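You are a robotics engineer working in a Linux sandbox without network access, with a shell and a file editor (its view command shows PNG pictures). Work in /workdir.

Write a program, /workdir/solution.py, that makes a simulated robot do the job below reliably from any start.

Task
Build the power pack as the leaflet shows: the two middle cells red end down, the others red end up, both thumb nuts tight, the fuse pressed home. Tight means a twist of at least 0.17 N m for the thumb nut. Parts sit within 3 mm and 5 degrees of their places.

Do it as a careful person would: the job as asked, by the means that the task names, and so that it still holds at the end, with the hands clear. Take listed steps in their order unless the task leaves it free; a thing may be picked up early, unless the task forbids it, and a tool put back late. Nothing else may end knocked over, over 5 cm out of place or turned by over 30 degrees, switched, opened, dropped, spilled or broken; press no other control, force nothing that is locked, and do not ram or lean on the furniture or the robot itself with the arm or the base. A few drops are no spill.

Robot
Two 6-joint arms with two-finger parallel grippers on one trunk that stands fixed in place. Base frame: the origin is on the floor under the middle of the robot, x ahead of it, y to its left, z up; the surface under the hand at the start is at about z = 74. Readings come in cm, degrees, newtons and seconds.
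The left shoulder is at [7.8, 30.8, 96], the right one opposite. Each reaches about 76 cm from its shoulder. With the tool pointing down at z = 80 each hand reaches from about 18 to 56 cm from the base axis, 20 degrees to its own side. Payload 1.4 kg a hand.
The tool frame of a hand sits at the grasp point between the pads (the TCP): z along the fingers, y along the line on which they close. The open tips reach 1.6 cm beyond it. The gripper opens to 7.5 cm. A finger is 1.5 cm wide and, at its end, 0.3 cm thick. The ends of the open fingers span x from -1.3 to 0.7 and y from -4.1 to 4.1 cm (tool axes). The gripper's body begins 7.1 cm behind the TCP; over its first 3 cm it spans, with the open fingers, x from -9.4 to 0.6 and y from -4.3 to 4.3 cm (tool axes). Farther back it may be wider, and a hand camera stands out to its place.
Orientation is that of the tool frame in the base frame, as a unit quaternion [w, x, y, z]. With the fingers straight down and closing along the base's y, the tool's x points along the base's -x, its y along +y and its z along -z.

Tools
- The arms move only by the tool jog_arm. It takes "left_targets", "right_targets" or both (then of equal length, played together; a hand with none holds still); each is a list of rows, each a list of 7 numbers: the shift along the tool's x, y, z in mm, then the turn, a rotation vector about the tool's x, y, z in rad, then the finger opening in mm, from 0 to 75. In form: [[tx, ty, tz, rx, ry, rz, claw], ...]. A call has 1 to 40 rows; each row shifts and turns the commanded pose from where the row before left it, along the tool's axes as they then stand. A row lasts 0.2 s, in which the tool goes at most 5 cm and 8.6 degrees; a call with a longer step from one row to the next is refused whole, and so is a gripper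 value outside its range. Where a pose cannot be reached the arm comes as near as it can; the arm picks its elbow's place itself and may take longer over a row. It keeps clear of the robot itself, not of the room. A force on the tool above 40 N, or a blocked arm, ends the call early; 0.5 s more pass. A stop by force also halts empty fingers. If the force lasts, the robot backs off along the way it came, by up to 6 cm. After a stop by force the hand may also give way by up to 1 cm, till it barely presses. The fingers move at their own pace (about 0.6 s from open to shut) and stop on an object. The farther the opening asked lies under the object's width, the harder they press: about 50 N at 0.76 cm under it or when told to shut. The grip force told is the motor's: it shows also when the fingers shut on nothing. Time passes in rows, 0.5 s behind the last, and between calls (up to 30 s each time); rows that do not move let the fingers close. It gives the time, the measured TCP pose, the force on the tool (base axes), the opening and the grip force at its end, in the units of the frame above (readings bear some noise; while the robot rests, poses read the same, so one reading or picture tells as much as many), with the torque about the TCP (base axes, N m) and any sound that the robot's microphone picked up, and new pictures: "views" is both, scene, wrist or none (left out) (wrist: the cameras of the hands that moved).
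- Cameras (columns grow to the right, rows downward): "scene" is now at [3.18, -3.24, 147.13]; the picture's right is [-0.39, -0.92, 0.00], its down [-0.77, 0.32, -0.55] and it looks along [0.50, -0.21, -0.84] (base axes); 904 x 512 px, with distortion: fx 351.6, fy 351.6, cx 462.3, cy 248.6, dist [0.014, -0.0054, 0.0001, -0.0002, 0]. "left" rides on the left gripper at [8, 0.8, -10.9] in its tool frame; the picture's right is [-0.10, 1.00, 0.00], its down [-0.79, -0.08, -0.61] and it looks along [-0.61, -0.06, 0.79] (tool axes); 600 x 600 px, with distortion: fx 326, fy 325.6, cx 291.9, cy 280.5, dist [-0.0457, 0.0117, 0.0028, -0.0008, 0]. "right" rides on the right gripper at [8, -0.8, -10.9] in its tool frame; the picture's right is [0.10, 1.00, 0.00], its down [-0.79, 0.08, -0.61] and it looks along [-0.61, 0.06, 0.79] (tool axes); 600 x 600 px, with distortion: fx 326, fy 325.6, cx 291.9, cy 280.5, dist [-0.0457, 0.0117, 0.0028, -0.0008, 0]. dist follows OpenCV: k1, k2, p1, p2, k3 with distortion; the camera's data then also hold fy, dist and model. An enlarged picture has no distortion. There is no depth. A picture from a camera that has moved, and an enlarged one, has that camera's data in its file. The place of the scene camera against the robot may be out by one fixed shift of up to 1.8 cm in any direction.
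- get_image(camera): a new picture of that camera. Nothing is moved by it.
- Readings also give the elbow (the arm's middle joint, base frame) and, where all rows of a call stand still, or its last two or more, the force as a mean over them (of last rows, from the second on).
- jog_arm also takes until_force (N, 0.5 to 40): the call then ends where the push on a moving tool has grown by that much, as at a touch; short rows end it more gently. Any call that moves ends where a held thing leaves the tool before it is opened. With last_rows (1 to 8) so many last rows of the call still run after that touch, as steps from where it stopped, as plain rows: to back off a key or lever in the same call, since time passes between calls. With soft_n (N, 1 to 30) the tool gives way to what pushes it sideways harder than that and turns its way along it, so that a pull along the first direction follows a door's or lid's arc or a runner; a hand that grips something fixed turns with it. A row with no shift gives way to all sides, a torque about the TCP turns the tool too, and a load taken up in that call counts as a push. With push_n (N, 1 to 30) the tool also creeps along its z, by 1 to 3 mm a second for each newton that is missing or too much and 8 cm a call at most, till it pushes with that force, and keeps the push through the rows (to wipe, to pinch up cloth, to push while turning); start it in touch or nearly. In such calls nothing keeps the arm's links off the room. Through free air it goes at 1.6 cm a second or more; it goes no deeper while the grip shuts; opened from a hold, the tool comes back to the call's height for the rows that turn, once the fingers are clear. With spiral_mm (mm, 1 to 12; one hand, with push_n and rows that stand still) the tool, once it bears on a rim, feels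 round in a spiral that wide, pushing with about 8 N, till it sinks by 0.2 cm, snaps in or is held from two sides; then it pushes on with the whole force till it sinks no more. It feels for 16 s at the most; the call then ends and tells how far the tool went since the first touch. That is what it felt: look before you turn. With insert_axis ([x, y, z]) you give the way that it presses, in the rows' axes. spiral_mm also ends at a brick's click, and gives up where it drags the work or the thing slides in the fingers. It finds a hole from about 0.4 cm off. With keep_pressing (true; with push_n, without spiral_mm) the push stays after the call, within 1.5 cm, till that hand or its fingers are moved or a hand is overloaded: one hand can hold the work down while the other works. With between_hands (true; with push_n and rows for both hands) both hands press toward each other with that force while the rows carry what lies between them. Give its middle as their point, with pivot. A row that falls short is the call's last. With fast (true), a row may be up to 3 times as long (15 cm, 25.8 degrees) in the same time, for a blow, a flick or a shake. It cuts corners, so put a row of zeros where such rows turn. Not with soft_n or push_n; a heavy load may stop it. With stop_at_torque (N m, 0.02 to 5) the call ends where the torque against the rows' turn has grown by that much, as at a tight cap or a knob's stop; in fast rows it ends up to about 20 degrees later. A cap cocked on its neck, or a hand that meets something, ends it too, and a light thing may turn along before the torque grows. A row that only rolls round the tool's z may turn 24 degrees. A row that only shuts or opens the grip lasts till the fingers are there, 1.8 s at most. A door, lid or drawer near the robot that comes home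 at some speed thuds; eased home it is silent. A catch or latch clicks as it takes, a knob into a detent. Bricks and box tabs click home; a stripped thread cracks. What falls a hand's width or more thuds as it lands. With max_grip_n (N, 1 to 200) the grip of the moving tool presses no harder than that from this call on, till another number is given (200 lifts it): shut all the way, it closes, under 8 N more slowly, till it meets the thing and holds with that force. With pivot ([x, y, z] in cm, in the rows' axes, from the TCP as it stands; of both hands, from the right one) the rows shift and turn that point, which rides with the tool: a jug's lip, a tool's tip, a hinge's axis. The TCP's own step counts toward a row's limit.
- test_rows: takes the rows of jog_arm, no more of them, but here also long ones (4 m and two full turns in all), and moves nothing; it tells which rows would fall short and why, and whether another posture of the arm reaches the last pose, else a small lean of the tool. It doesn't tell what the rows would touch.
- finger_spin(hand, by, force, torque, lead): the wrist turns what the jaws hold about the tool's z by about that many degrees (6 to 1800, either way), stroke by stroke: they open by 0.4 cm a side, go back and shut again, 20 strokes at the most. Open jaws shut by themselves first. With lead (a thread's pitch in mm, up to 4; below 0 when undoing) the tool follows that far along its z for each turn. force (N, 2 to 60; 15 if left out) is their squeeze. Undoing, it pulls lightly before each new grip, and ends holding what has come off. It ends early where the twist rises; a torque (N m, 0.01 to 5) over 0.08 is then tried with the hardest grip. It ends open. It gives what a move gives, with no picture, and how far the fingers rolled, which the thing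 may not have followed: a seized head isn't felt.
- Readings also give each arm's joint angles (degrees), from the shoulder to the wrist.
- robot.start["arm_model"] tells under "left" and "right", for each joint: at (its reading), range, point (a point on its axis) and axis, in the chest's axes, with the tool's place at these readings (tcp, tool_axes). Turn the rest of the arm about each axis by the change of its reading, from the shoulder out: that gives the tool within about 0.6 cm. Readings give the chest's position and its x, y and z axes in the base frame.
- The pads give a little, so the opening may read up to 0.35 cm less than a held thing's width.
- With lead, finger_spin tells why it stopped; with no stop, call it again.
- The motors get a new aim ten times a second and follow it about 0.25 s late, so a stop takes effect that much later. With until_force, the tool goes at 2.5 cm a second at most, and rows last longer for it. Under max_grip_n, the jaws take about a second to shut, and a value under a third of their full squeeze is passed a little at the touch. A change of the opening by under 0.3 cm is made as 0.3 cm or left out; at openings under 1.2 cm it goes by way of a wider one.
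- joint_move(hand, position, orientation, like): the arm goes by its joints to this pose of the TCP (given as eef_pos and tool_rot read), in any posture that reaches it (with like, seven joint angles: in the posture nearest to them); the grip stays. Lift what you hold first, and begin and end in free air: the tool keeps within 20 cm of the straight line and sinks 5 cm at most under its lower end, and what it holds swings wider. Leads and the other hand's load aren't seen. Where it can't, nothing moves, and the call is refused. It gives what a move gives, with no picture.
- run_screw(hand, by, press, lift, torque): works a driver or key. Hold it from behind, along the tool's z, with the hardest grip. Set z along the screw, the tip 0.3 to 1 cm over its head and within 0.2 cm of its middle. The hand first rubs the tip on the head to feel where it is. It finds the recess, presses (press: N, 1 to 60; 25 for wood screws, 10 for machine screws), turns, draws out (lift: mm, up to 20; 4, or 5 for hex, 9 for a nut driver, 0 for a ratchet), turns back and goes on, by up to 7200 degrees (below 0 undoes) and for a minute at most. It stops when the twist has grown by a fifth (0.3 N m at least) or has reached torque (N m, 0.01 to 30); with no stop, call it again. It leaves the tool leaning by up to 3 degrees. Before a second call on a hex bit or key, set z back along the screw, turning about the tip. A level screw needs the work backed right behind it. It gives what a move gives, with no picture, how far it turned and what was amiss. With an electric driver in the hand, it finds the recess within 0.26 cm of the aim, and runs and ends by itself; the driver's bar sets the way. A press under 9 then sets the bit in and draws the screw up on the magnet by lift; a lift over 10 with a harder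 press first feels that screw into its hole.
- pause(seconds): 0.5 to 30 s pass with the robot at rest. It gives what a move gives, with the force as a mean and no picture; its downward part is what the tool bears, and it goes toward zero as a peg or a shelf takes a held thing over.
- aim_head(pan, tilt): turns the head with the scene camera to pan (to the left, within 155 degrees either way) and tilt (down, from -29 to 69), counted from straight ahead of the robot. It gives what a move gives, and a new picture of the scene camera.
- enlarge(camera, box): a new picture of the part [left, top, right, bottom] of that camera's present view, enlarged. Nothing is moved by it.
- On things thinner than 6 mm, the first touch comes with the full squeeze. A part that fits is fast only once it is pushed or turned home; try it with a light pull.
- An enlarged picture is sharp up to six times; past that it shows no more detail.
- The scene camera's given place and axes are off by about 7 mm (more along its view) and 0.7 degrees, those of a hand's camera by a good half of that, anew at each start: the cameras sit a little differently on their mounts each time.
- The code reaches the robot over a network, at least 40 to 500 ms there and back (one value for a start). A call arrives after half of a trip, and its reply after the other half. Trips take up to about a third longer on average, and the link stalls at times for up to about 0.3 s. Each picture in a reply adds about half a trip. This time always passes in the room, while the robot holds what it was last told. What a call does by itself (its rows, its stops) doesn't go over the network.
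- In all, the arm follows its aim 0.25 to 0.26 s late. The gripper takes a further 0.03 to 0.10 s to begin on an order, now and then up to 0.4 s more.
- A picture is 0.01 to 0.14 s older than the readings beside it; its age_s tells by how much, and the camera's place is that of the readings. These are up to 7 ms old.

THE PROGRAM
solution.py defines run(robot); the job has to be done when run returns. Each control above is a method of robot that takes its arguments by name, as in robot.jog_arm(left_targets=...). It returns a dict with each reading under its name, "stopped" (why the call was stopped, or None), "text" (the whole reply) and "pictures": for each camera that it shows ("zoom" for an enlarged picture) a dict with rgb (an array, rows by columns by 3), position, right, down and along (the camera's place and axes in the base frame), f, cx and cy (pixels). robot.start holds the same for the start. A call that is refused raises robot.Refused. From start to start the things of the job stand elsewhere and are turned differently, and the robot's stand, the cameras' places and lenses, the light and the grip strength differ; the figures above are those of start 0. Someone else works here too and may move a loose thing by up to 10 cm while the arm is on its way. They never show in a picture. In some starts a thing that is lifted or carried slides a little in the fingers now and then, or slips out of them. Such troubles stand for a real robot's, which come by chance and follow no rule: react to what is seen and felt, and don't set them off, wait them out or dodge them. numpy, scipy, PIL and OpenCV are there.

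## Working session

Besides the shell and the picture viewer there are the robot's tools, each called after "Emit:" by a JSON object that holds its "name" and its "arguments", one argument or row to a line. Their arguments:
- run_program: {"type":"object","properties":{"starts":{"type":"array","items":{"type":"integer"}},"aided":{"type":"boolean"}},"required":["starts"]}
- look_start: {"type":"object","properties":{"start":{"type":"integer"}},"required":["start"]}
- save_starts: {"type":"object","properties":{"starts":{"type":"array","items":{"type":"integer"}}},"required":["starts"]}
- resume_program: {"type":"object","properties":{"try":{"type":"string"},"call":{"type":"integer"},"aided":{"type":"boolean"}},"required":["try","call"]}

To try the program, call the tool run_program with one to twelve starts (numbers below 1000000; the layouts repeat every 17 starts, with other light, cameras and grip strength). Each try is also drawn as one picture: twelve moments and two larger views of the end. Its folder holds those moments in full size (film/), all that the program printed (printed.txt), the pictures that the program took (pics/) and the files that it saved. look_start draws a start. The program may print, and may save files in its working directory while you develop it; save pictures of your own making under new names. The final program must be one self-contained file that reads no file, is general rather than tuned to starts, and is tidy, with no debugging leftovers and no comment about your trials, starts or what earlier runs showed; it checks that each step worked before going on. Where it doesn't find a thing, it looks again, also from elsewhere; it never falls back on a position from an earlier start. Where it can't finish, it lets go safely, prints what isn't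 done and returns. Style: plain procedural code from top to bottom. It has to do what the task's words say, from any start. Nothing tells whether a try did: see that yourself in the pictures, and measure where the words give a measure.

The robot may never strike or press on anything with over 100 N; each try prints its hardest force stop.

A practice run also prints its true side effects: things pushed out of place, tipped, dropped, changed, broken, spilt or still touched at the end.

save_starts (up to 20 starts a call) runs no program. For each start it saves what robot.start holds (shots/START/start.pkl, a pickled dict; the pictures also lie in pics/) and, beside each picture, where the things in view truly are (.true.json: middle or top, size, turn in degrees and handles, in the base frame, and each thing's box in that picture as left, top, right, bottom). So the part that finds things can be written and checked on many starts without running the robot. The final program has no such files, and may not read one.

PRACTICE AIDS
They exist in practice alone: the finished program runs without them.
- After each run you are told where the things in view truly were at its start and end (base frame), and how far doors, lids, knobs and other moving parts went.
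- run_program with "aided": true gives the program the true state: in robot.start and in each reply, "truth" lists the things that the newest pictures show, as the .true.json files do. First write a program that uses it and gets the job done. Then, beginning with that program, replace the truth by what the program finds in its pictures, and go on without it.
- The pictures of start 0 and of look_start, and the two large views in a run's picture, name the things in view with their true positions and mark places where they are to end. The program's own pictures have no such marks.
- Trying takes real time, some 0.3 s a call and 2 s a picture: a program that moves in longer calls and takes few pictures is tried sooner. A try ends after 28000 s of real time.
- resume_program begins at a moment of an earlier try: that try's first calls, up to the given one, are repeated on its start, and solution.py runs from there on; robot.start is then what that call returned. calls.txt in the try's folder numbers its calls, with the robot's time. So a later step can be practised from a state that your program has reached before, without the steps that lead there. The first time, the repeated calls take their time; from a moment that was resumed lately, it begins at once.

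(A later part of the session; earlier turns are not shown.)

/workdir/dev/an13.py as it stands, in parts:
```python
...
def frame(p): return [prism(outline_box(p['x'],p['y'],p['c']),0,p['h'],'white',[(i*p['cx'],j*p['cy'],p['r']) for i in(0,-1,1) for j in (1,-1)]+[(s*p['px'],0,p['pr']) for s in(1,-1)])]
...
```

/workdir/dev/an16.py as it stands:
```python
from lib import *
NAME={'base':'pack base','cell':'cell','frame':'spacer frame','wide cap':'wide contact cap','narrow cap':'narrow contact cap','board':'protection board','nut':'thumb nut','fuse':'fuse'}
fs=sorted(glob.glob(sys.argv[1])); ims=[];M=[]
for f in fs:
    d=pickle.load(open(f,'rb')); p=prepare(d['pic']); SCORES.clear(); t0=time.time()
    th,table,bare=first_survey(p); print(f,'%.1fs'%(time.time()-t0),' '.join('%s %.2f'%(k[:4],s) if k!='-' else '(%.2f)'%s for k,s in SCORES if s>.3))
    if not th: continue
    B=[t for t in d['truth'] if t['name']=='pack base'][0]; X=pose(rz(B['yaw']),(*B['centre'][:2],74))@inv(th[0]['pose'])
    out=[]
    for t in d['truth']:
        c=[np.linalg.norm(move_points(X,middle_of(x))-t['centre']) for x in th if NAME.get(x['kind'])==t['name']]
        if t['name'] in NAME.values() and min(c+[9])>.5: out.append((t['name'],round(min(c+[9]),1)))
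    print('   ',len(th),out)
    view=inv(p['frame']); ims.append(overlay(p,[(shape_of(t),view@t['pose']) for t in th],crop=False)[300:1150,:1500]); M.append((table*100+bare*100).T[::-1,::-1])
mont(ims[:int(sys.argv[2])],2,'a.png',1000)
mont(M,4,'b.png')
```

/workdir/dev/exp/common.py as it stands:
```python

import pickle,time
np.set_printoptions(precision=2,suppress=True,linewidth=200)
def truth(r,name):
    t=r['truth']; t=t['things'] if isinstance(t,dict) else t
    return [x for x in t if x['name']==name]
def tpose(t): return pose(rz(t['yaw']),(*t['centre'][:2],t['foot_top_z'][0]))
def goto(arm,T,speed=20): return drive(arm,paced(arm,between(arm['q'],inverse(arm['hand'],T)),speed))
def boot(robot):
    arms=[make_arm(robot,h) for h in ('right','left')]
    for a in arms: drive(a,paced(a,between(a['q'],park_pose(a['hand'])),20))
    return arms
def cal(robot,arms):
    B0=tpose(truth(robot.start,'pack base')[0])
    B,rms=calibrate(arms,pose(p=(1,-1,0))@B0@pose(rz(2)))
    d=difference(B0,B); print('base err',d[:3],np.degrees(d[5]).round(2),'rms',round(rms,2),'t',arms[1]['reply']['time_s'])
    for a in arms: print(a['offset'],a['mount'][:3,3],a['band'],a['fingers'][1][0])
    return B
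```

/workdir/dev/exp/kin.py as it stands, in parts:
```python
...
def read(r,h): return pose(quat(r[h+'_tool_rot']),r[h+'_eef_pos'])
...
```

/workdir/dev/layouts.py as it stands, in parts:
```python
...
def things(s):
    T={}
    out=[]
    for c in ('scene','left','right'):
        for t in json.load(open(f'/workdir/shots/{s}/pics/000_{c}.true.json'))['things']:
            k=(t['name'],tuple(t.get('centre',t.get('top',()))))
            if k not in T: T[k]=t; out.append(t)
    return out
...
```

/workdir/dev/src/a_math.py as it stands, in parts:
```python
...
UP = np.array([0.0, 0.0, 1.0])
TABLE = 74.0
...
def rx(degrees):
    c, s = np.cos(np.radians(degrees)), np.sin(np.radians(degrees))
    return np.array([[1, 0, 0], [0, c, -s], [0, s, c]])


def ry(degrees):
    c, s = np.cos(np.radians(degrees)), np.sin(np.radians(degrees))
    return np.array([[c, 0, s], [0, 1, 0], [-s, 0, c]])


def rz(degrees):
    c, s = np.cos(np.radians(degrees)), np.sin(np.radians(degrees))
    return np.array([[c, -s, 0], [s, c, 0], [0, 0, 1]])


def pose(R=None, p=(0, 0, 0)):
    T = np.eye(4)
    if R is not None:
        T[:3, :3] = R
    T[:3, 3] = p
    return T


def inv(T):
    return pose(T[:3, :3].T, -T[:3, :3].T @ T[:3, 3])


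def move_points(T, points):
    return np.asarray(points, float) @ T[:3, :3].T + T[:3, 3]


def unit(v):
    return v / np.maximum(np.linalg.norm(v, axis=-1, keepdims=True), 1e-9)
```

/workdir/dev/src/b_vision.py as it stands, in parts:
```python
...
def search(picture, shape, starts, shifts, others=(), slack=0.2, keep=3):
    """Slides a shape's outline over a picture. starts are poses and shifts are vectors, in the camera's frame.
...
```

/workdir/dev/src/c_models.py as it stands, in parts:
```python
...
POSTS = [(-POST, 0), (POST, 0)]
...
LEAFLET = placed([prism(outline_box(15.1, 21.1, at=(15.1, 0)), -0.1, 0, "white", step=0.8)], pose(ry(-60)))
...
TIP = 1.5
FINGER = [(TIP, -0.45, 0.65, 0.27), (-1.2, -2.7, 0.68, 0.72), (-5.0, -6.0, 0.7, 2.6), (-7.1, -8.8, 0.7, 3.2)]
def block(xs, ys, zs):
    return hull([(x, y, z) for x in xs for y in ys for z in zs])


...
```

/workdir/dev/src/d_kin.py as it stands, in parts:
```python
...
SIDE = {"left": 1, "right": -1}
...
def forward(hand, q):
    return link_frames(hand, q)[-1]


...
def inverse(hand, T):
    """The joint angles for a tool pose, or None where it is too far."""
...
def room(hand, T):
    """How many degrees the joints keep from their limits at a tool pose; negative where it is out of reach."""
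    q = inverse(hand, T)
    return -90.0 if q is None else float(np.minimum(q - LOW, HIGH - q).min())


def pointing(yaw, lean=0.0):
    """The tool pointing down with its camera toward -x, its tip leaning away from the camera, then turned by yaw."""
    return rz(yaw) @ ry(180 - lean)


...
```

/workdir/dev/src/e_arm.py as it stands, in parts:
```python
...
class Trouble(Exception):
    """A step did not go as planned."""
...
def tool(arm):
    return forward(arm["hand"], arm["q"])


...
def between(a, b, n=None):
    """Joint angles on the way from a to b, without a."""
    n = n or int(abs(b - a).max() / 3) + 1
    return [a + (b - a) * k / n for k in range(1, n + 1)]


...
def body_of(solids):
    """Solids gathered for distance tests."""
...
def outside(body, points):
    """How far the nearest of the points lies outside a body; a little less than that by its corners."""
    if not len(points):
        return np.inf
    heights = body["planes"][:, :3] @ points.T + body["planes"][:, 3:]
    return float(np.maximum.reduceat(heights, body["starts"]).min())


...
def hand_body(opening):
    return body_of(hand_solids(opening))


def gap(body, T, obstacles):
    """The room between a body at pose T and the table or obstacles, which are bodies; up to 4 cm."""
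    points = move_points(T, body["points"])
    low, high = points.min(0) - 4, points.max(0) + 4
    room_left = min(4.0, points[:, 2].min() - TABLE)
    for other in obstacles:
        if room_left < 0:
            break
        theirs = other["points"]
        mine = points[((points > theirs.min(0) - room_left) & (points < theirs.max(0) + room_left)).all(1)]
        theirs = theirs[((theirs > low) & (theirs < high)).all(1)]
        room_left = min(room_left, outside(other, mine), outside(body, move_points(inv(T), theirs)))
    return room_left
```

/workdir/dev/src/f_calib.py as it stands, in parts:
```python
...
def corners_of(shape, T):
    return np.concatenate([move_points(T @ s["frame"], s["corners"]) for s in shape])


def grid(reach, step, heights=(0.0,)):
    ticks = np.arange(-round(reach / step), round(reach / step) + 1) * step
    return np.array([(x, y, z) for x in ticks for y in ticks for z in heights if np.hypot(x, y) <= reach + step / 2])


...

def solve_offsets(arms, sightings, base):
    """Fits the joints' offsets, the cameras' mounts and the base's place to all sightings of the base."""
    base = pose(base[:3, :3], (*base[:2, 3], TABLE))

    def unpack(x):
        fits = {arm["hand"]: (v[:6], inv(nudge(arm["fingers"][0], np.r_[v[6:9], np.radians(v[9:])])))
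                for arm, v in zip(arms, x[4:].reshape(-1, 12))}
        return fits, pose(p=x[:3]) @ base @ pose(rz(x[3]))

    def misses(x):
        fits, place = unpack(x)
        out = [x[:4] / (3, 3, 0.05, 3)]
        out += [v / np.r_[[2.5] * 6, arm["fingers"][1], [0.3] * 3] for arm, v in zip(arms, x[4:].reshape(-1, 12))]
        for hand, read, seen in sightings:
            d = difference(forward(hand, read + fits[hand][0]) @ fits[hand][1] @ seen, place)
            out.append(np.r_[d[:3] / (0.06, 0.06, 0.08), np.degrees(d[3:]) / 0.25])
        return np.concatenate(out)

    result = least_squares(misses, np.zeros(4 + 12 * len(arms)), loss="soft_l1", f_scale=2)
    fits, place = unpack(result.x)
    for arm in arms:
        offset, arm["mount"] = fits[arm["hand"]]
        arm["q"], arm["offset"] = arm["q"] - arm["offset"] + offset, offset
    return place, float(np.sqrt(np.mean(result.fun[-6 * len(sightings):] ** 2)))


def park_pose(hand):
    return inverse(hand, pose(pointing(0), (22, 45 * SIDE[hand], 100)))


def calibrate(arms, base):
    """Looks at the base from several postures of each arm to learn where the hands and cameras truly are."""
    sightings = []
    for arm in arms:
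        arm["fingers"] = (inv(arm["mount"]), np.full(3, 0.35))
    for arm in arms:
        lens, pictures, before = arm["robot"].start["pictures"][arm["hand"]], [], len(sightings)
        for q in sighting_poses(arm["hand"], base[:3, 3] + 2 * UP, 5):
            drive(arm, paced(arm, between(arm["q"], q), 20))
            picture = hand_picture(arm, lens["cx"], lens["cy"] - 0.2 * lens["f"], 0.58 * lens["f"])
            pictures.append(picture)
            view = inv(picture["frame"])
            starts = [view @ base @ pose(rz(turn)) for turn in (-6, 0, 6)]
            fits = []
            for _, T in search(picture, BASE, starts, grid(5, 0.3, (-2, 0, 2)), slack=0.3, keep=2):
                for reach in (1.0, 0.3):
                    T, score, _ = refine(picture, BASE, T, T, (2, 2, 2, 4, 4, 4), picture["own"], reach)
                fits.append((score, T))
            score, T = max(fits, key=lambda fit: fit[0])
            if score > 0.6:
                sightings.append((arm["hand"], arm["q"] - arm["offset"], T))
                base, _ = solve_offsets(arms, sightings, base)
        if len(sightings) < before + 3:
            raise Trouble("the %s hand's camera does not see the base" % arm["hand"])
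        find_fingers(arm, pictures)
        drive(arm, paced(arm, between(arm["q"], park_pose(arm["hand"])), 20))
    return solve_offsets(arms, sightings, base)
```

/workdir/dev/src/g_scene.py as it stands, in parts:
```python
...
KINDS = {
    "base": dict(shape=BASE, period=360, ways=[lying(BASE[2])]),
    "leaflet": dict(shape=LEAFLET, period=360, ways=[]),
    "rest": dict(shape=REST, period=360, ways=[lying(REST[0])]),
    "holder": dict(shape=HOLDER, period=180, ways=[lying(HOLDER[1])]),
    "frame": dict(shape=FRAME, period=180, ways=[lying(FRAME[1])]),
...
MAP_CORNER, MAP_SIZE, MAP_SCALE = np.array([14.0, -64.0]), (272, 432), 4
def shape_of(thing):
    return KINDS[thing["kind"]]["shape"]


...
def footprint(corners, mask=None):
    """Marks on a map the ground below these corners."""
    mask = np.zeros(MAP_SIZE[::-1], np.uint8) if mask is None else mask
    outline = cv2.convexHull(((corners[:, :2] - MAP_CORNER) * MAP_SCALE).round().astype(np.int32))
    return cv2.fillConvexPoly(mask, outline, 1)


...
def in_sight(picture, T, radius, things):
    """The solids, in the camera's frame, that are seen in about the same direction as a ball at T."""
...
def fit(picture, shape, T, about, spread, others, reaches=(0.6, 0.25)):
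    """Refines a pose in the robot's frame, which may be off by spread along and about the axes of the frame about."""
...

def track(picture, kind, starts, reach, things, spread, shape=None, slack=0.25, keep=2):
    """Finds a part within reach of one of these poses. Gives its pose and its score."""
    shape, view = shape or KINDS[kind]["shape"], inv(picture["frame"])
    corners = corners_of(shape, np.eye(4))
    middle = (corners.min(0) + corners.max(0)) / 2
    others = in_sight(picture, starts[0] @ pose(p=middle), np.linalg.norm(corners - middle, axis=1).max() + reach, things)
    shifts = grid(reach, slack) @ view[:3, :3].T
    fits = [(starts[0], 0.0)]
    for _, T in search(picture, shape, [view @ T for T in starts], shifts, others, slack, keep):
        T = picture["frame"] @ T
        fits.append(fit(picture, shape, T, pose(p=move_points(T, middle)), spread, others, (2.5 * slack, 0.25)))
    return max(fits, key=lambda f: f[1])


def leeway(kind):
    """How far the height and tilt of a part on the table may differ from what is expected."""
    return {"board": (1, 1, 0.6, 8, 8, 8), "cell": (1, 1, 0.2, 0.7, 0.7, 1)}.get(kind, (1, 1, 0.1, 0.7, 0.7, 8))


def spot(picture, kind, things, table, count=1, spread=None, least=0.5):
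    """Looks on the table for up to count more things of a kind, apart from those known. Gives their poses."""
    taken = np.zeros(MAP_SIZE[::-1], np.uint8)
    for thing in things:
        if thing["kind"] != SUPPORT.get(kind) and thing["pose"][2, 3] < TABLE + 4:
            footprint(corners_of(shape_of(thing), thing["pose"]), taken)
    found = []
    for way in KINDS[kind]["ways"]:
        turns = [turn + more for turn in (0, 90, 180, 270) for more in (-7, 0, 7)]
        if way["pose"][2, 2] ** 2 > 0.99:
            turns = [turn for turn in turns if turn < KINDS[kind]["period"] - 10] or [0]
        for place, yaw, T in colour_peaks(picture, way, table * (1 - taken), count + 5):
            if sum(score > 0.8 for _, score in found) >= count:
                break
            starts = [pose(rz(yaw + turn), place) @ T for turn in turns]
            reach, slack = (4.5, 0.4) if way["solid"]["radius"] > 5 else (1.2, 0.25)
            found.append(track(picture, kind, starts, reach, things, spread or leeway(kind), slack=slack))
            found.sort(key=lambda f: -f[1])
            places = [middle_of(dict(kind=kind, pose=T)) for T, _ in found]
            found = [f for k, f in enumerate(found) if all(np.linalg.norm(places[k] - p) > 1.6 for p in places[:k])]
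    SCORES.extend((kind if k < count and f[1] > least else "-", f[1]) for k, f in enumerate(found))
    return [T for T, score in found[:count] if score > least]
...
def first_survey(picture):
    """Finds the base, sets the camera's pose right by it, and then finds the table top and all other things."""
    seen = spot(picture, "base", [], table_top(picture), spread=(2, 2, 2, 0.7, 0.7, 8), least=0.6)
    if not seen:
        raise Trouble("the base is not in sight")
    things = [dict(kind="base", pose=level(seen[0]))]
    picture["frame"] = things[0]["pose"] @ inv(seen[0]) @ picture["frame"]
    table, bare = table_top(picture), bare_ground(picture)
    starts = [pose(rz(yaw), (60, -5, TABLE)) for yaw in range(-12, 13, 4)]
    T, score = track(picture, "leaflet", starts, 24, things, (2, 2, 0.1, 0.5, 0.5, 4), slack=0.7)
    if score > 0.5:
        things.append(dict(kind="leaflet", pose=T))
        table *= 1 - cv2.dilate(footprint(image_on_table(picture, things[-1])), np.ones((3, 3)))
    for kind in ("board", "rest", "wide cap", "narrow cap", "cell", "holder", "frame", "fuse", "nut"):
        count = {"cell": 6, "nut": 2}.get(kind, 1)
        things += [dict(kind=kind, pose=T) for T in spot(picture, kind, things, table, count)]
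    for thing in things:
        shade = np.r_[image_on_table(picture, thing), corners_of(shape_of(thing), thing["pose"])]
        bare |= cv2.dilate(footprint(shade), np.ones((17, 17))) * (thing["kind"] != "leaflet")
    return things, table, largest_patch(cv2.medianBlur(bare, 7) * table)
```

View /workdir/dev/b.png

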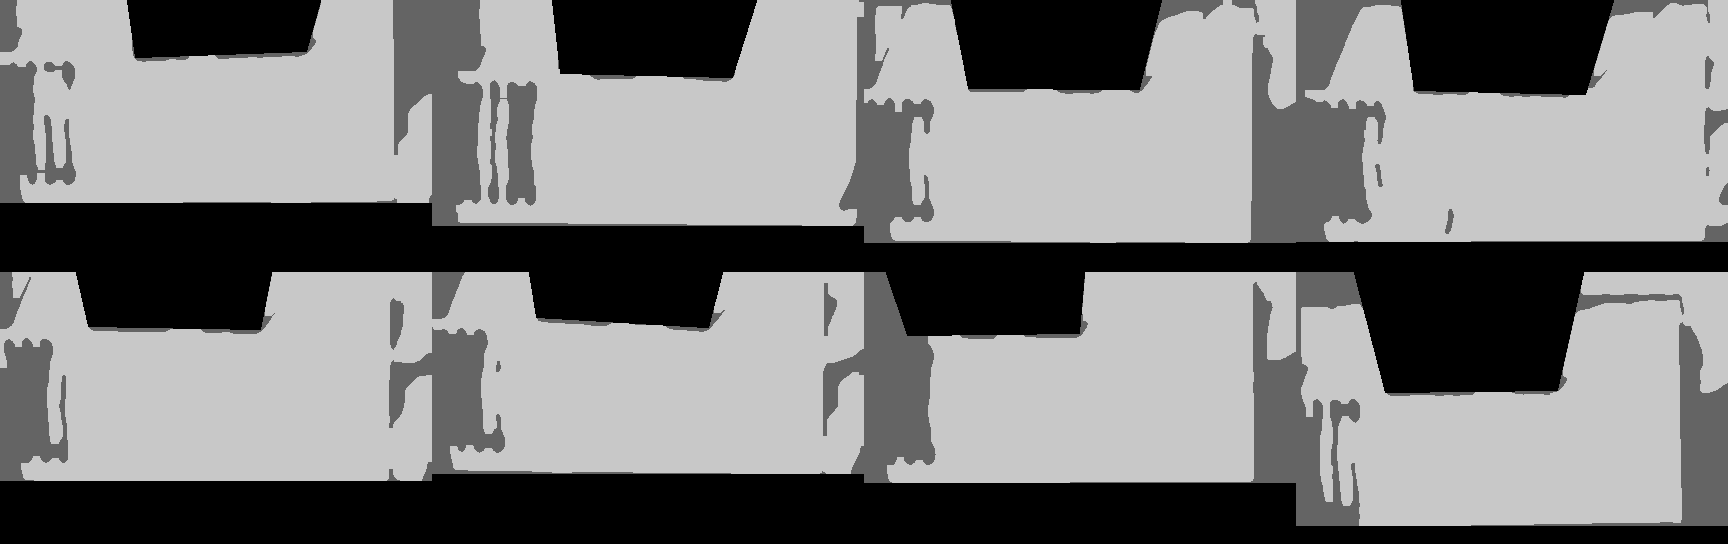

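```bash
cd /workdir/dev; python3 - <<'E'
s=open('src/g_scene.py').read()
a=s.index('def track'); b=s.index('def leeway')
s=s[:a]+'''def track(picture, shape, T, turns, reach, things, spread, axes=np.eye(3), slack=0.25):
    """Finds a shape near pose T, shifted within the xy plane of the axes and turned about their z.

    Gives its pose and its score."""
    view, corners = inv(picture["frame"]), corners_of(shape, np.eye(4))
    middle = (corners.min(0) + corners.max(0)) / 2
    about = pose(axes, move_points(T, middle))
    others = in_sight(picture, about, np.linalg.norm(corners - middle, axis=1).max() + reach, things)
    starts = [view @ about @ pose(rz(turn)) @ inv(about) @ T for turn in turns]
    best = (T, 0.0)
    for _, A in search(picture, shape, starts, grid(reach, slack) @ (view[:3, :3] @ axes).T, others, slack, 4):
        A = picture["frame"] @ A
        found = fit(picture, shape, A, pose(axes, move_points(A, middle)), spread, others, (2.5 * slack, 0.25))
        best = max(best, found, key=lambda f: f[1])
        if best[1] > 0.85:
            break
    return best


'''+s[b:]
s=s.replace('''            starts = [pose(rz(yaw + turn), place) @ T for turn in turns]
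''','')
s=s.replace('''found.append(track(picture, kind, starts, reach, things, spread or leeway(kind), slack=slack))''','''found.append(track(picture, KINDS[kind]["shape"], pose(rz(yaw), place) @ T, turns, reach, things,
                               spread or leeway(kind), slack=slack))''')
s=s.replace("for more in (-7, 0, 7)]","for more in (-14, -7, 0, 7, 14)]").replace('["period"] - 10]','["period"] - 20]').replace("or [0]\n","or [0]\n").replace("if turn < KINDS[kind][\"period\"] - 20] or [0]","if turn < KINDS[kind][\"period\"] - 20] or [0]")
s=s.replace('''    starts = [pose(rz(yaw), (60, -5, TABLE)) for yaw in range(-12, 13, 4)]
    T, score = track(picture, "leaflet", starts, 24, things, (2, 2, 0.1, 0.5, 0.5, 4), slack=0.7)
''','''    T, score = track(picture, LEAFLET, pose(p=things[0]["pose"][:3, 3] + (12, 0, 0)), range(-12, 13, 4), 22, things,
                     (2, 2, 0.1, 0.5, 0.5, 4), slack=0.7)
''').replace("least=0.5):","least=0.58):")
open('src/g_scene.py','w').write(s)

s=open('src/e_arm.py').read()
a=s.index('def gap(')
s=s[:a]+'''def moved(body, T):
    points = move_points(T, body["points"])
    return dict(body, points=points, planes=body["planes"] @ inv(T), low=points.min(0), high=points.max(0))


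def gap(body, obstacles, enough=3.0):
    """The room between a body and other bodies, counted no further than enough."""
    for other in obstacles:
        if enough > 0 and (other["low"] < body["high"] + enough).all() and (other["high"] > body["low"] - enough).all():
            for a, b in ((body, other), (other, body)):
                near = ((b["points"] > a["low"] - enough) & (b["points"] < a["high"] + enough)).all(1)
                enough = min(enough, outside(a, b["points"][near]))
    return enough
'''
open('src/e_arm.py','w').write(s)

s=open('src/f_calib.py').read()
s=s.replace('''def solve_offsets(arms, sightings, base):
    """Fits the joints' offsets, the cameras' mounts and the base's place to all sightings of the base."""
    base = pose(base[:3, :3], (*base[:2, 3], TABLE))
''','''def solve_offsets(arms, sightings, base):
    """Fits the joints' offsets, the cameras' mounts and the base's place to all sightings of the base."""
''').replace("out = [x[:4] / (3, 3, 0.05, 3)]","out = [x[:4] / (0.7, 0.7, 0.03, 0.4)]")
s=s.replace('''    sightings = []
    for arm in arms:
        arm["fingers"]''','''    sightings, expected = [], base
    for arm in arms:
        arm["fingers"]''').replace("starts = [view @ base @ pose(rz(turn))","starts = [view @ expected @ pose(rz(turn))").replace("base, _ = solve_offsets(arms, sightings, base)","expected, _ = solve_offsets(arms, sightings, base)")
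open('src/f_calib.py','w').write(s)
E
cat > src/h_plan.py <<'E'


# ----------------------------------------------------------------------------- grips

def grips(R, floor, width, leans, flips=(0,), final=False):
    """Ways to hold a part. R has z toward the hand and y along the closing; the fingertips end at the point floor.

    Each grip gives the tool's pose in the part's frame."""
    ways = []
    for flip, lean in itertools.product(flips, leans):
        hand = pointing(flip, lean)
        lowest = min((hand @ (x, 0, TIP))[2] for x in FINGER[0][1:3])
        tool_pose = pose(R, floor) @ pose(hand, (-(hand @ (0, 0, TIP - 0.3))[0], 0, -lowest))
        ways.append(dict(tool=tool_pose, up=R[:, 2], width=width, lean=lean, final=final and -15 < lean < 35,
                         cost=(abs(lean - 4) / 25) ** 2))
    return ways


LEANS = (0, 10, 20, 30, 40, -10, -20)
UPRIGHT, ACROSS = np.eye(3), rz(90)
GRIPS = {
    "base": [g for x, y in POSTS for g in grips(UPRIGHT, (x, y, 3.3), 1.12, (10, 20, 30, 42), range(30, 390, 60))],
    "cell": grips(UPRIGHT, (0, 0, 4.7), 1.84, LEANS, final=True) + grips(rx(180), (0, 0, 1.8), 1.84, LEANS, final=True)
            + [g for z in (1.4, 5.1) for g in grips(ry(90), (-0.8, 0, z), 1.84, (0, 20, 40, -20), (0, 180))],
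    "frame": grips(UPRIGHT, (0, 0, 0), 5.94, LEANS, final=True),
    "wide cap": grips(UPRIGHT, (0, 0, 0.15), 5.9, LEANS, final=True) + grips(ACROSS, (0, 0, 0.15), 5.2, LEANS),
    "narrow cap": grips(UPRIGHT, (0, 0, 0.15), 5.9, LEANS, final=True) + grips(ACROSS, (0, 0, 0.15), 2.5, LEANS),
    "board": grips(UPRIGHT, (0, 0, 1.85), 1.17, LEANS, (0, 180), True)
             + grips(ACROSS, (0, 0, 1.8), 3.38, LEANS + (-30,), (0, 180), True),
    "nut": grips(UPRIGHT, (0, 0, 0.25), 2.38, (0,), final=True) + grips(UPRIGHT, (0, 0, 0.2), 2.38, LEANS[1:]),
    "fuse": grips(rx(-90) @ ACROSS, (0, -0.45, 2.0), 2.88, LEANS + (-30,), (0, 180))
            + grips(UPRIGHT, (0, 0, 2.0), 0.9, (0, 10, 20), final=True),
}


def likenesses(kind, T, step=15):
    """The poses at which a part is the same as at T."""
    return [T @ pose(rz(turn)) for turn in range(0, 360, KINDS[kind]["period"] or step)]


# ----------------------------------------------------------------------------- planning

ROBOT_PLATE = moved(body_of([block((-10, 16), (-48, 48), (85, 90))]), np.eye(4))


@functools.lru_cache(None)
def kind_body(kind):
    return body_of([s for s in KINDS[kind]["shape"] if np.ptp(s["corners"][:, 2]) > 0.05])


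def other_arm(bench, arm):
    return bench["arms"][arm is bench["arms"][0]]


def standing(bench, but=()):
    """The things whose place is known and that are in no hand."""
    skip = list(but) + [arm["held"] for arm in bench["arms"]]
    return [thing for thing in bench["things"] if not thing.get("lost") and not any(thing is s for s in skip)]


def obstacles(bench, but=()):
    return [moved(kind_body(thing["kind"]), thing["pose"]) for thing in standing(bench, but)] + [ROBOT_PLATE]


def hand_at(T, opening):
    return moved(hand_body(round(min(opening, 7.5), 1)), T)


def arm_bodies(arm, T):
    """The hand at pose T and what it holds."""
    bodies = [hand_at(T, arm["width"])]
    return bodies + ([moved(kind_body(arm["held"]["kind"]), T @ arm["hold"])] if arm["held"] else [])


def strain(margin):
    """The cost of coming within so many degrees of a joint's limit."""
    return 4 / (min(margin, 25) + 2)


def stance(hand, kind, T, grip, around, play, rise=5.0):
    """The best pose for a hand on a part at T with a grip, its fingers open by play; or None.

    Gives its cost, the part's pose that fits the grip, and the tool's pose."""
    options = []
    for A in likenesses(kind, T):
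        up = A[:3, :3] @ grip["up"]
        if up[2] > 0.75 and room(hand, A @ grip["tool"]) > 2:
            margin = min(room(hand, pose(p=height * up) @ A @ grip["tool"]) for height in (0, rise))
            options += [(grip["cost"] + strain(margin), A, up)] if margin > 2 else []
    best = None
    for cost, A, up in sorted(options, key=lambda option: option[0]):
        if best and cost >= best["cost"]:
            break
        body = hand_at(A @ grip["tool"], grip["width"] + play)
        space = gap(body, around, 1.2) if body["low"][2] > TABLE - 0.15 else 0
        if space > 0.1 and gap(hand_at(pose(p=rise * up) @ A @ grip["tool"], 7.5), around, 1.0) > 0.1:
            cost += 0.25 / space
            if not best or cost < best["cost"]:
                best = dict(cost=cost, hand=hand, grip=grip, part=A, tool=A @ grip["tool"], up=up)
    return best


def meeting(kind, giver, give, take, around):
    """Where two hands can pass a part from the grip give to the grip take, or None."""
    taker, holding = "left" if giver == "right" else "right", hand_at(give["tool"], give["width"] + 0.8)
    options = []
    for turn in likenesses(kind, np.eye(4), 30):
        A, B = give["tool"], turn @ take["tool"]
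        back = pose(p=4 * turn[:3, :3] @ take["up"]) @ B
        if gap(hand_at(B, take["width"] + 1.2), [holding], 0.3) < 0.25 or gap(hand_at(back, 7.5), [holding], 1) < 0.9:
            continue
        line_up = Rotation.align_vectors([(0, SIDE[taker], 0)], [unit(A[:3, 2] - B[:3, 2])])[0].as_matrix()
        for roll, x in itertools.product(range(0, 360, 20), (30, 37)):
            T = pose(ry(roll) @ line_up)
            T[:3, 3] = np.array([x, 0, TABLE + 18]) - T[:3, :3] @ A[:3, 3]
            margin = room(giver, T @ A)
            if margin > 5:
                options.append((min(margin, room(taker, T @ B), room(taker, T @ back)), T, turn))
    for margin, T, turn in sorted(options, key=lambda option: -option[0])[:12]:
        for lift in (-4, 0, 4, 8):
            P = pose(p=lift * UP) @ T
            poses = {giver: P @ give["tool"], taker: P @ turn @ take["tool"]}
            bodies = [hand_at(A, 7.5) for A in poses.values()]
            if min(margin, *(room(hand, A) for hand, A in poses.items())) > 5 \
                    and all(body["low"][2] > TABLE + 3 and gap(body, around) > 2.5 for body in bodies):
                return dict(part=P, turn=turn, give=give, take=take)
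    return None


def onward(job, hand, grip):
    """How a part gets to its seat from a grip of a hand: by this hand, or passed to the other. None if neither."""
    key = (hand, id(grip))
    if key not in job["ways"]:
        other = "left" if hand == "right" else "right"
        way = next((s for s in job["seatings"] if s["hand"] == hand and s["grip"] is grip), None)
        for seating in job["seatings"] if job["kind"] in ("cell", "fuse") else ():
            if not way and seating["hand"] == other and seating["grip"]["up"] @ grip["up"] < 0.5:
                place = meeting(job["kind"], hand, grip, seating["grip"], job["around"])
                way = place and dict(cost=3 + seating["cost"], meeting=place)
        job["ways"][key] = way
    return job["ways"][key]


def make_job(bench, kind, goal, rise):
    """What is to be planned for a part that belongs at goal: all ways to hold it there, the best first."""
    around = obstacles(bench)
    seatings = [stance(hand, kind, goal, grip, around, 0.6, rise) for hand in SIDE for grip in GRIPS[kind] if grip["final"]]
    return dict(kind=kind, around=around, ways={}, seatings=sorted(filter(None, seatings), key=lambda s: s["cost"]))


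def best_pick(kind, T, around, job=None):
    """The best way to pick up a part at T, with what follows for the job counted in; or None."""
    picks = filter(None, (stance(hand, kind, T, grip, around, 1.2) for hand in SIDE for grip in GRIPS[kind]))
    best = None
    for pick in sorted(picks, key=lambda p: p["cost"]):
        if best and pick["cost"] >= best["total"]:
            break
        way = job and onward(job, pick["hand"], pick["grip"])
        pick.update(total=pick["cost"] + (way["cost"] if way else 8 if job else 0), leads_on=bool(way))
        best = min(best or pick, pick, key=lambda p: p["total"])
    return best


def free_ground(bench, but=()):
    """A map of how far each place on the table is from anything else, in cm."""
    taken = 1 - bench["bare"]
    for thing in standing(bench, but):
        footprint(corners_of(shape_of(thing), thing["pose"]), taken)
    taken[:, :int((20 - MAP_CORNER[0]) * MAP_SCALE)] = 1
    return cv2.distanceTransform(1 - (taken | bench["reserved"]), cv2.DIST_L2, 5) / MAP_SCALE


def on_map(chart, points):
    index = ((np.asarray(points)[..., :2] - MAP_CORNER) * MAP_SCALE).round().astype(int).clip(0, np.subtract(MAP_SIZE, 1))
    return chart[index[..., 1], index[..., 0]]


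def resting_place(bench, arm, job=None):
    """Where to put down what a hand holds: near by, with room around it, and so that the job can go on from there."""
    part, grip, here = arm["held"], arm["grip"], tool(arm)[:3, 3]
    kind, around, free = part["kind"], obstacles(bench), free_ground(bench)
    flat = max((way["pose"] @ pose(rz(turn)) for way in KINDS[kind]["ways"] for turn in (0, 180)),
               key=lambda T: (T[:3, :3] @ grip["up"])[2])
    points = move_points(pose(flat[:3, :3]), kind_body(kind)["points"])
    points -= np.r_[(points.min(0) + points.max(0))[:2] / 2, 0]
    offset = points[0] - flat[:3, :3] @ kind_body(kind)["points"][0] + (0, 0, TABLE - points[:, 2].min())
    places = np.array(list(itertools.product(np.arange(24, 60, 1.5), np.arange(-42, 42, 1.5), [0])))
    reaches = np.array([np.hypot(places[:, 0] - 6, places[:, 1] - 30 * side) for side in (-1, 1)])
    costs = (np.hypot(*(places - here)[:, :2].T) / 40 + np.maximum(reaches.min(0) - 40, 0) / 4
             + np.maximum(reaches.max(0) - 44, 0) / (8 if job else 60) + 4 / np.clip(on_map(free, places), 0.1, 8))
    best, tried = None, []
    for k in np.argsort(costs):
        if len(tried) == 10 or (best and best["leads_on"] and len(tried) > 1):
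            break
        yaws = [yaw for yaw in range(0, 360 if KINDS[kind]["period"] or flat[2, 2] ** 2 < 0.5 else 1, 20)
                if on_map(free, points[::5] @ rz(yaw).T + places[k]).min() > 1.8]
        if not yaws or any(np.linalg.norm(places[k] - p) < 5 for p in tried):
            continue
        tried.append(places[k])
        puts = [stance(arm["hand"], kind, pose(rz(yaw), places[k]) @ pose(flat[:3, :3], offset), grip, around, 1.2)
                for yaw in yaws]
        for put in sorted(filter(None, puts), key=lambda s: s["cost"])[::1 if job else 99]:
            again = best_pick(kind, put["part"], around, job)
            if again:
                put.update(total=costs[k] + put["cost"] + again["total"], leads_on=again["leads_on"] or not job)
                best = min(best or put, put, key=lambda s: s["total"])
    return best


def raised(hand, q, height):
    """Joint angles near q with the tool at no less than this height, drawn in as far as the reach asks."""
    T = forward(hand, q)
    inward = unit(np.array([6 - T[0, 3], 30 * SIDE[hand] - T[1, 3], 0]))
    for pull in range(0, 16, 2):
        A = pose(p=max(height - T[2, 3], 0) * UP + pull * inward) @ T
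        if room(hand, A) > 1:
            return inverse(hand, A)
    return q + (0, -max(height - T[2, 3], 0), 0, 0, 0, 0)


def route(bench, arm, goal):
    """Joint angles along a way to the joint angles goal that keeps the hand and its load off everything."""
    hand, other = arm["hand"], other_arm(bench, arm)
    around = obstacles(bench) + arm_bodies(other, tool(other))

    def clearance(T):
        return min(min(gap(body, around), body["low"][2] - TABLE) for body in arm_bodies(arm, T))

    ends = [(T[:3, 3], clearance(T)) for T in (tool(arm), forward(hand, goal))]
    best = (-np.inf, None)
    for height, home in [(h, ()) for h in (0, 8, 12, 16, 20, 25, 30)] + [(h, (park_pose(hand),)) for h in (0, 16, 24)]:
        corners = np.array([arm["q"], raised(hand, arm["q"], TABLE + height), *home, raised(hand, goal, TABLE + height), goal])
        for _ in range(2):
            cut = np.stack([0.8 * corners[:-1] + 0.2 * corners[1:], 0.2 * corners[:-1] + 0.8 * corners[1:]], 1)
            corners = np.r_[corners[:1], cut.reshape(-1, 6), corners[-1:]]
        path = [q for a, b in zip(corners, corners[1:]) if abs(a - b).max() > 1e-6 for q in between(a, b)] or [goal]
        spare = 0.0
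        for q in path:
            T = forward(hand, q)
            needed = min(2.4, *(room_there - 0.2 + 0.25 * np.linalg.norm(T[:3, 3] - place) for place, room_there in ends))
            spare = min(spare, clearance(T) - needed)
            if spare < best[0]:
                break
        best = max(best, (spare, path), key=lambda option: option[0])
        if spare == 0:
            break
    if best[0] < -1.6:
        raise Trouble("there is no free way for the %s hand" % hand)
    return best[1]
E
python3 an16.py '../runs/01[12]_*/ov.pkl' 1 | grep -v runs
```

```text
    17 []
    17 [('protection board', np.float64(0.6))]
    17 []
    16 [('spacer frame', 9)]
    17 []
    17 []
    17 []
    17 [('cell', np.float64(0.5)), ('cell', np.float64(0.6))]
```

```bash
cd /workdir/dev; ls -la . src exp; wc -l src/*.py; cat build.sh
```

```text
.:
total 564812
drwxr-xr-x 4 agent agent      4096 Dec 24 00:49 .
drwxr-xr-x 8 agent agent      4096 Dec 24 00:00 ..
-rw-r--r-- 1 agent agent    517277 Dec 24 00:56 a.png
-rw-r--r-- 1 agent agent     46480 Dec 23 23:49 an1.pkl
-rw-r--r-- 1 agent agent      1770 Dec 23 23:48 an1.py
-rw-r--r-- 1 agent agent       961 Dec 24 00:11 an10.py
-rw-r--r-- 1 agent agent       291 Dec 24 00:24 an10b.py
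-rw-r--r-- 1 agent agent       999 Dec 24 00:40 an11.py
-rw-r--r-- 1 agent agent 410660079 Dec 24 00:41 an12.pkl
-rw-r--r-- 1 agent agent      1326 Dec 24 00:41 an12.py
-rw-r--r-- 1 agent agent      2437 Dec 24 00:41 an13.py
-rw-r--r-- 1 agent agent 148248231 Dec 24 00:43 an14.pkl
-rw-r--r-- 1 agent agent       743 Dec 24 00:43 an14.py
-rw-r--r-- 1 agent agent      1456 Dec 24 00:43 an15.py
-rw-r--r-- 1 agent agent      1152 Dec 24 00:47 an16.py
-rw-r--r-- 1 agent agent       401 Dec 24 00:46 an17.py
-rw-r--r-- 1 agent agent     46480 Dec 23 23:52 an2.pkl
-rw-r--r-- 1 agent agent      1622 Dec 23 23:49 an2.py
-rw-r--r-- 1 agent agent      1381 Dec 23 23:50 an3.py
-rw-r--r-- 1 agent agent      1753 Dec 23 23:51 an4.py
-rw-r--r-- 1 agent agent      1734 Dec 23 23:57 an5.py
-rw-r--r-- 1 agent agent  17282550 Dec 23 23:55 an6.pkl
-rw-r--r-- 1 agent agent      1586 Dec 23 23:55 an6.py
-rw-r--r-- 1 agent agent       544 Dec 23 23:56 an7.py
-rw-r--r-- 1 agent agent       785 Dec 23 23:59 an8.py
-rw-r--r-- 1 agent agent       341 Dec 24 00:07 an9.py
-rw-r--r-- 1 agent agent     27476 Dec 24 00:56 b.png
-rwxr-xr-x 1 agent agent       167 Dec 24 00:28 build.sh
-rw-r--r-- 1 agent agent   1400216 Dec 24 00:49 c.png
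-rw-r--r-- 1 agent agent      1955 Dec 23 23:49 dims.py
drwxr-xr-x 2 agent agent      4096 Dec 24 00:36 exp
-rw-r--r-- 1 agent agent       846 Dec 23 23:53 layouts.py
-rw-r--r-- 1 agent agent      1416 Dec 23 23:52 lib.py
-rw-r--r-- 1 agent agent      1926 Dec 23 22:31 meas.py
-rw-r--r-- 1 agent agent       664 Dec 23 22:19 mont.py
drwxr-xr-x 2 agent agent      4096 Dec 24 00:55 src

exp:
total 52
drwxr-xr-x 2 agent agent 4096 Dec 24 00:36 .
drwxr-xr-x 4 agent agent 4096 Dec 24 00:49 ..
-rw-r--r-- 1 agent agent  899 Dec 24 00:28 common.py
-rw-r--r-- 1 agent agent  865 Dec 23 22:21 e1.py
-rw-r--r-- 1 agent agent 1882 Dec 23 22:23 e2.py
-rw-r--r-- 1 agent agent 2208 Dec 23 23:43 e3.py
-rw-r--r-- 1 agent agent 2022 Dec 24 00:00 e4.py
-rw-r--r-- 1 agent agent 1585 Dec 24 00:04 e5.py
-rw-r--r-- 1 agent agent 2054 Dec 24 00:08 e6.py
-rw-r--r-- 1 agent agent 1367 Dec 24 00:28 e7.py
-rw-r--r-- 1 agent agent  235 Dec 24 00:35 e8.py
-rw-r--r-- 1 agent agent 1863 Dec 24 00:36 e9.py
-rw-r--r-- 1 agent agent 2767 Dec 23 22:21 kin.py

src:
total 84
drwxr-xr-x 2 agent agent  4096 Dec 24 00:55 .
drwxr-xr-x 4 agent agent  4096 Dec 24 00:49 ..
-rw-r--r-- 1 agent agent  1278 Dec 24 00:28 a_math.py
-rw-r--r-- 1 agent agent 14087 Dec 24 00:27 b_vision.py
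-rw-r--r-- 1 agent agent  4900 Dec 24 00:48 c_models.py
-rw-r--r-- 1 agent agent  2717 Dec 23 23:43 d_kin.py
-rw-r--r-- 1 agent agent  8169 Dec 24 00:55 e_arm.py
-rw-r--r-- 1 agent agent  7059 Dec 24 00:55 f_calib.py
-rw-r--r-- 1 agent agent 12053 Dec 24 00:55 g_scene.py
-rw-r--r-- 1 agent agent 12682 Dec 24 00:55 h_plan.py
   56 src/a_math.py
  269 src/b_vision.py
   82 src/c_models.py
   67 src/d_kin.py
  186 src/e_arm.py
  140 src/f_calib.py
  225 src/g_scene.py
  249 src/h_plan.py
 1274 total
#!/bin/bash
cd /workdir/dev
cat src/*.py ${1:+exp/common.py exp/$1.py} > /workdir/solution.py
python3 -m py_compile /workdir/solution.py && wc -l /workdir/solution.py
```

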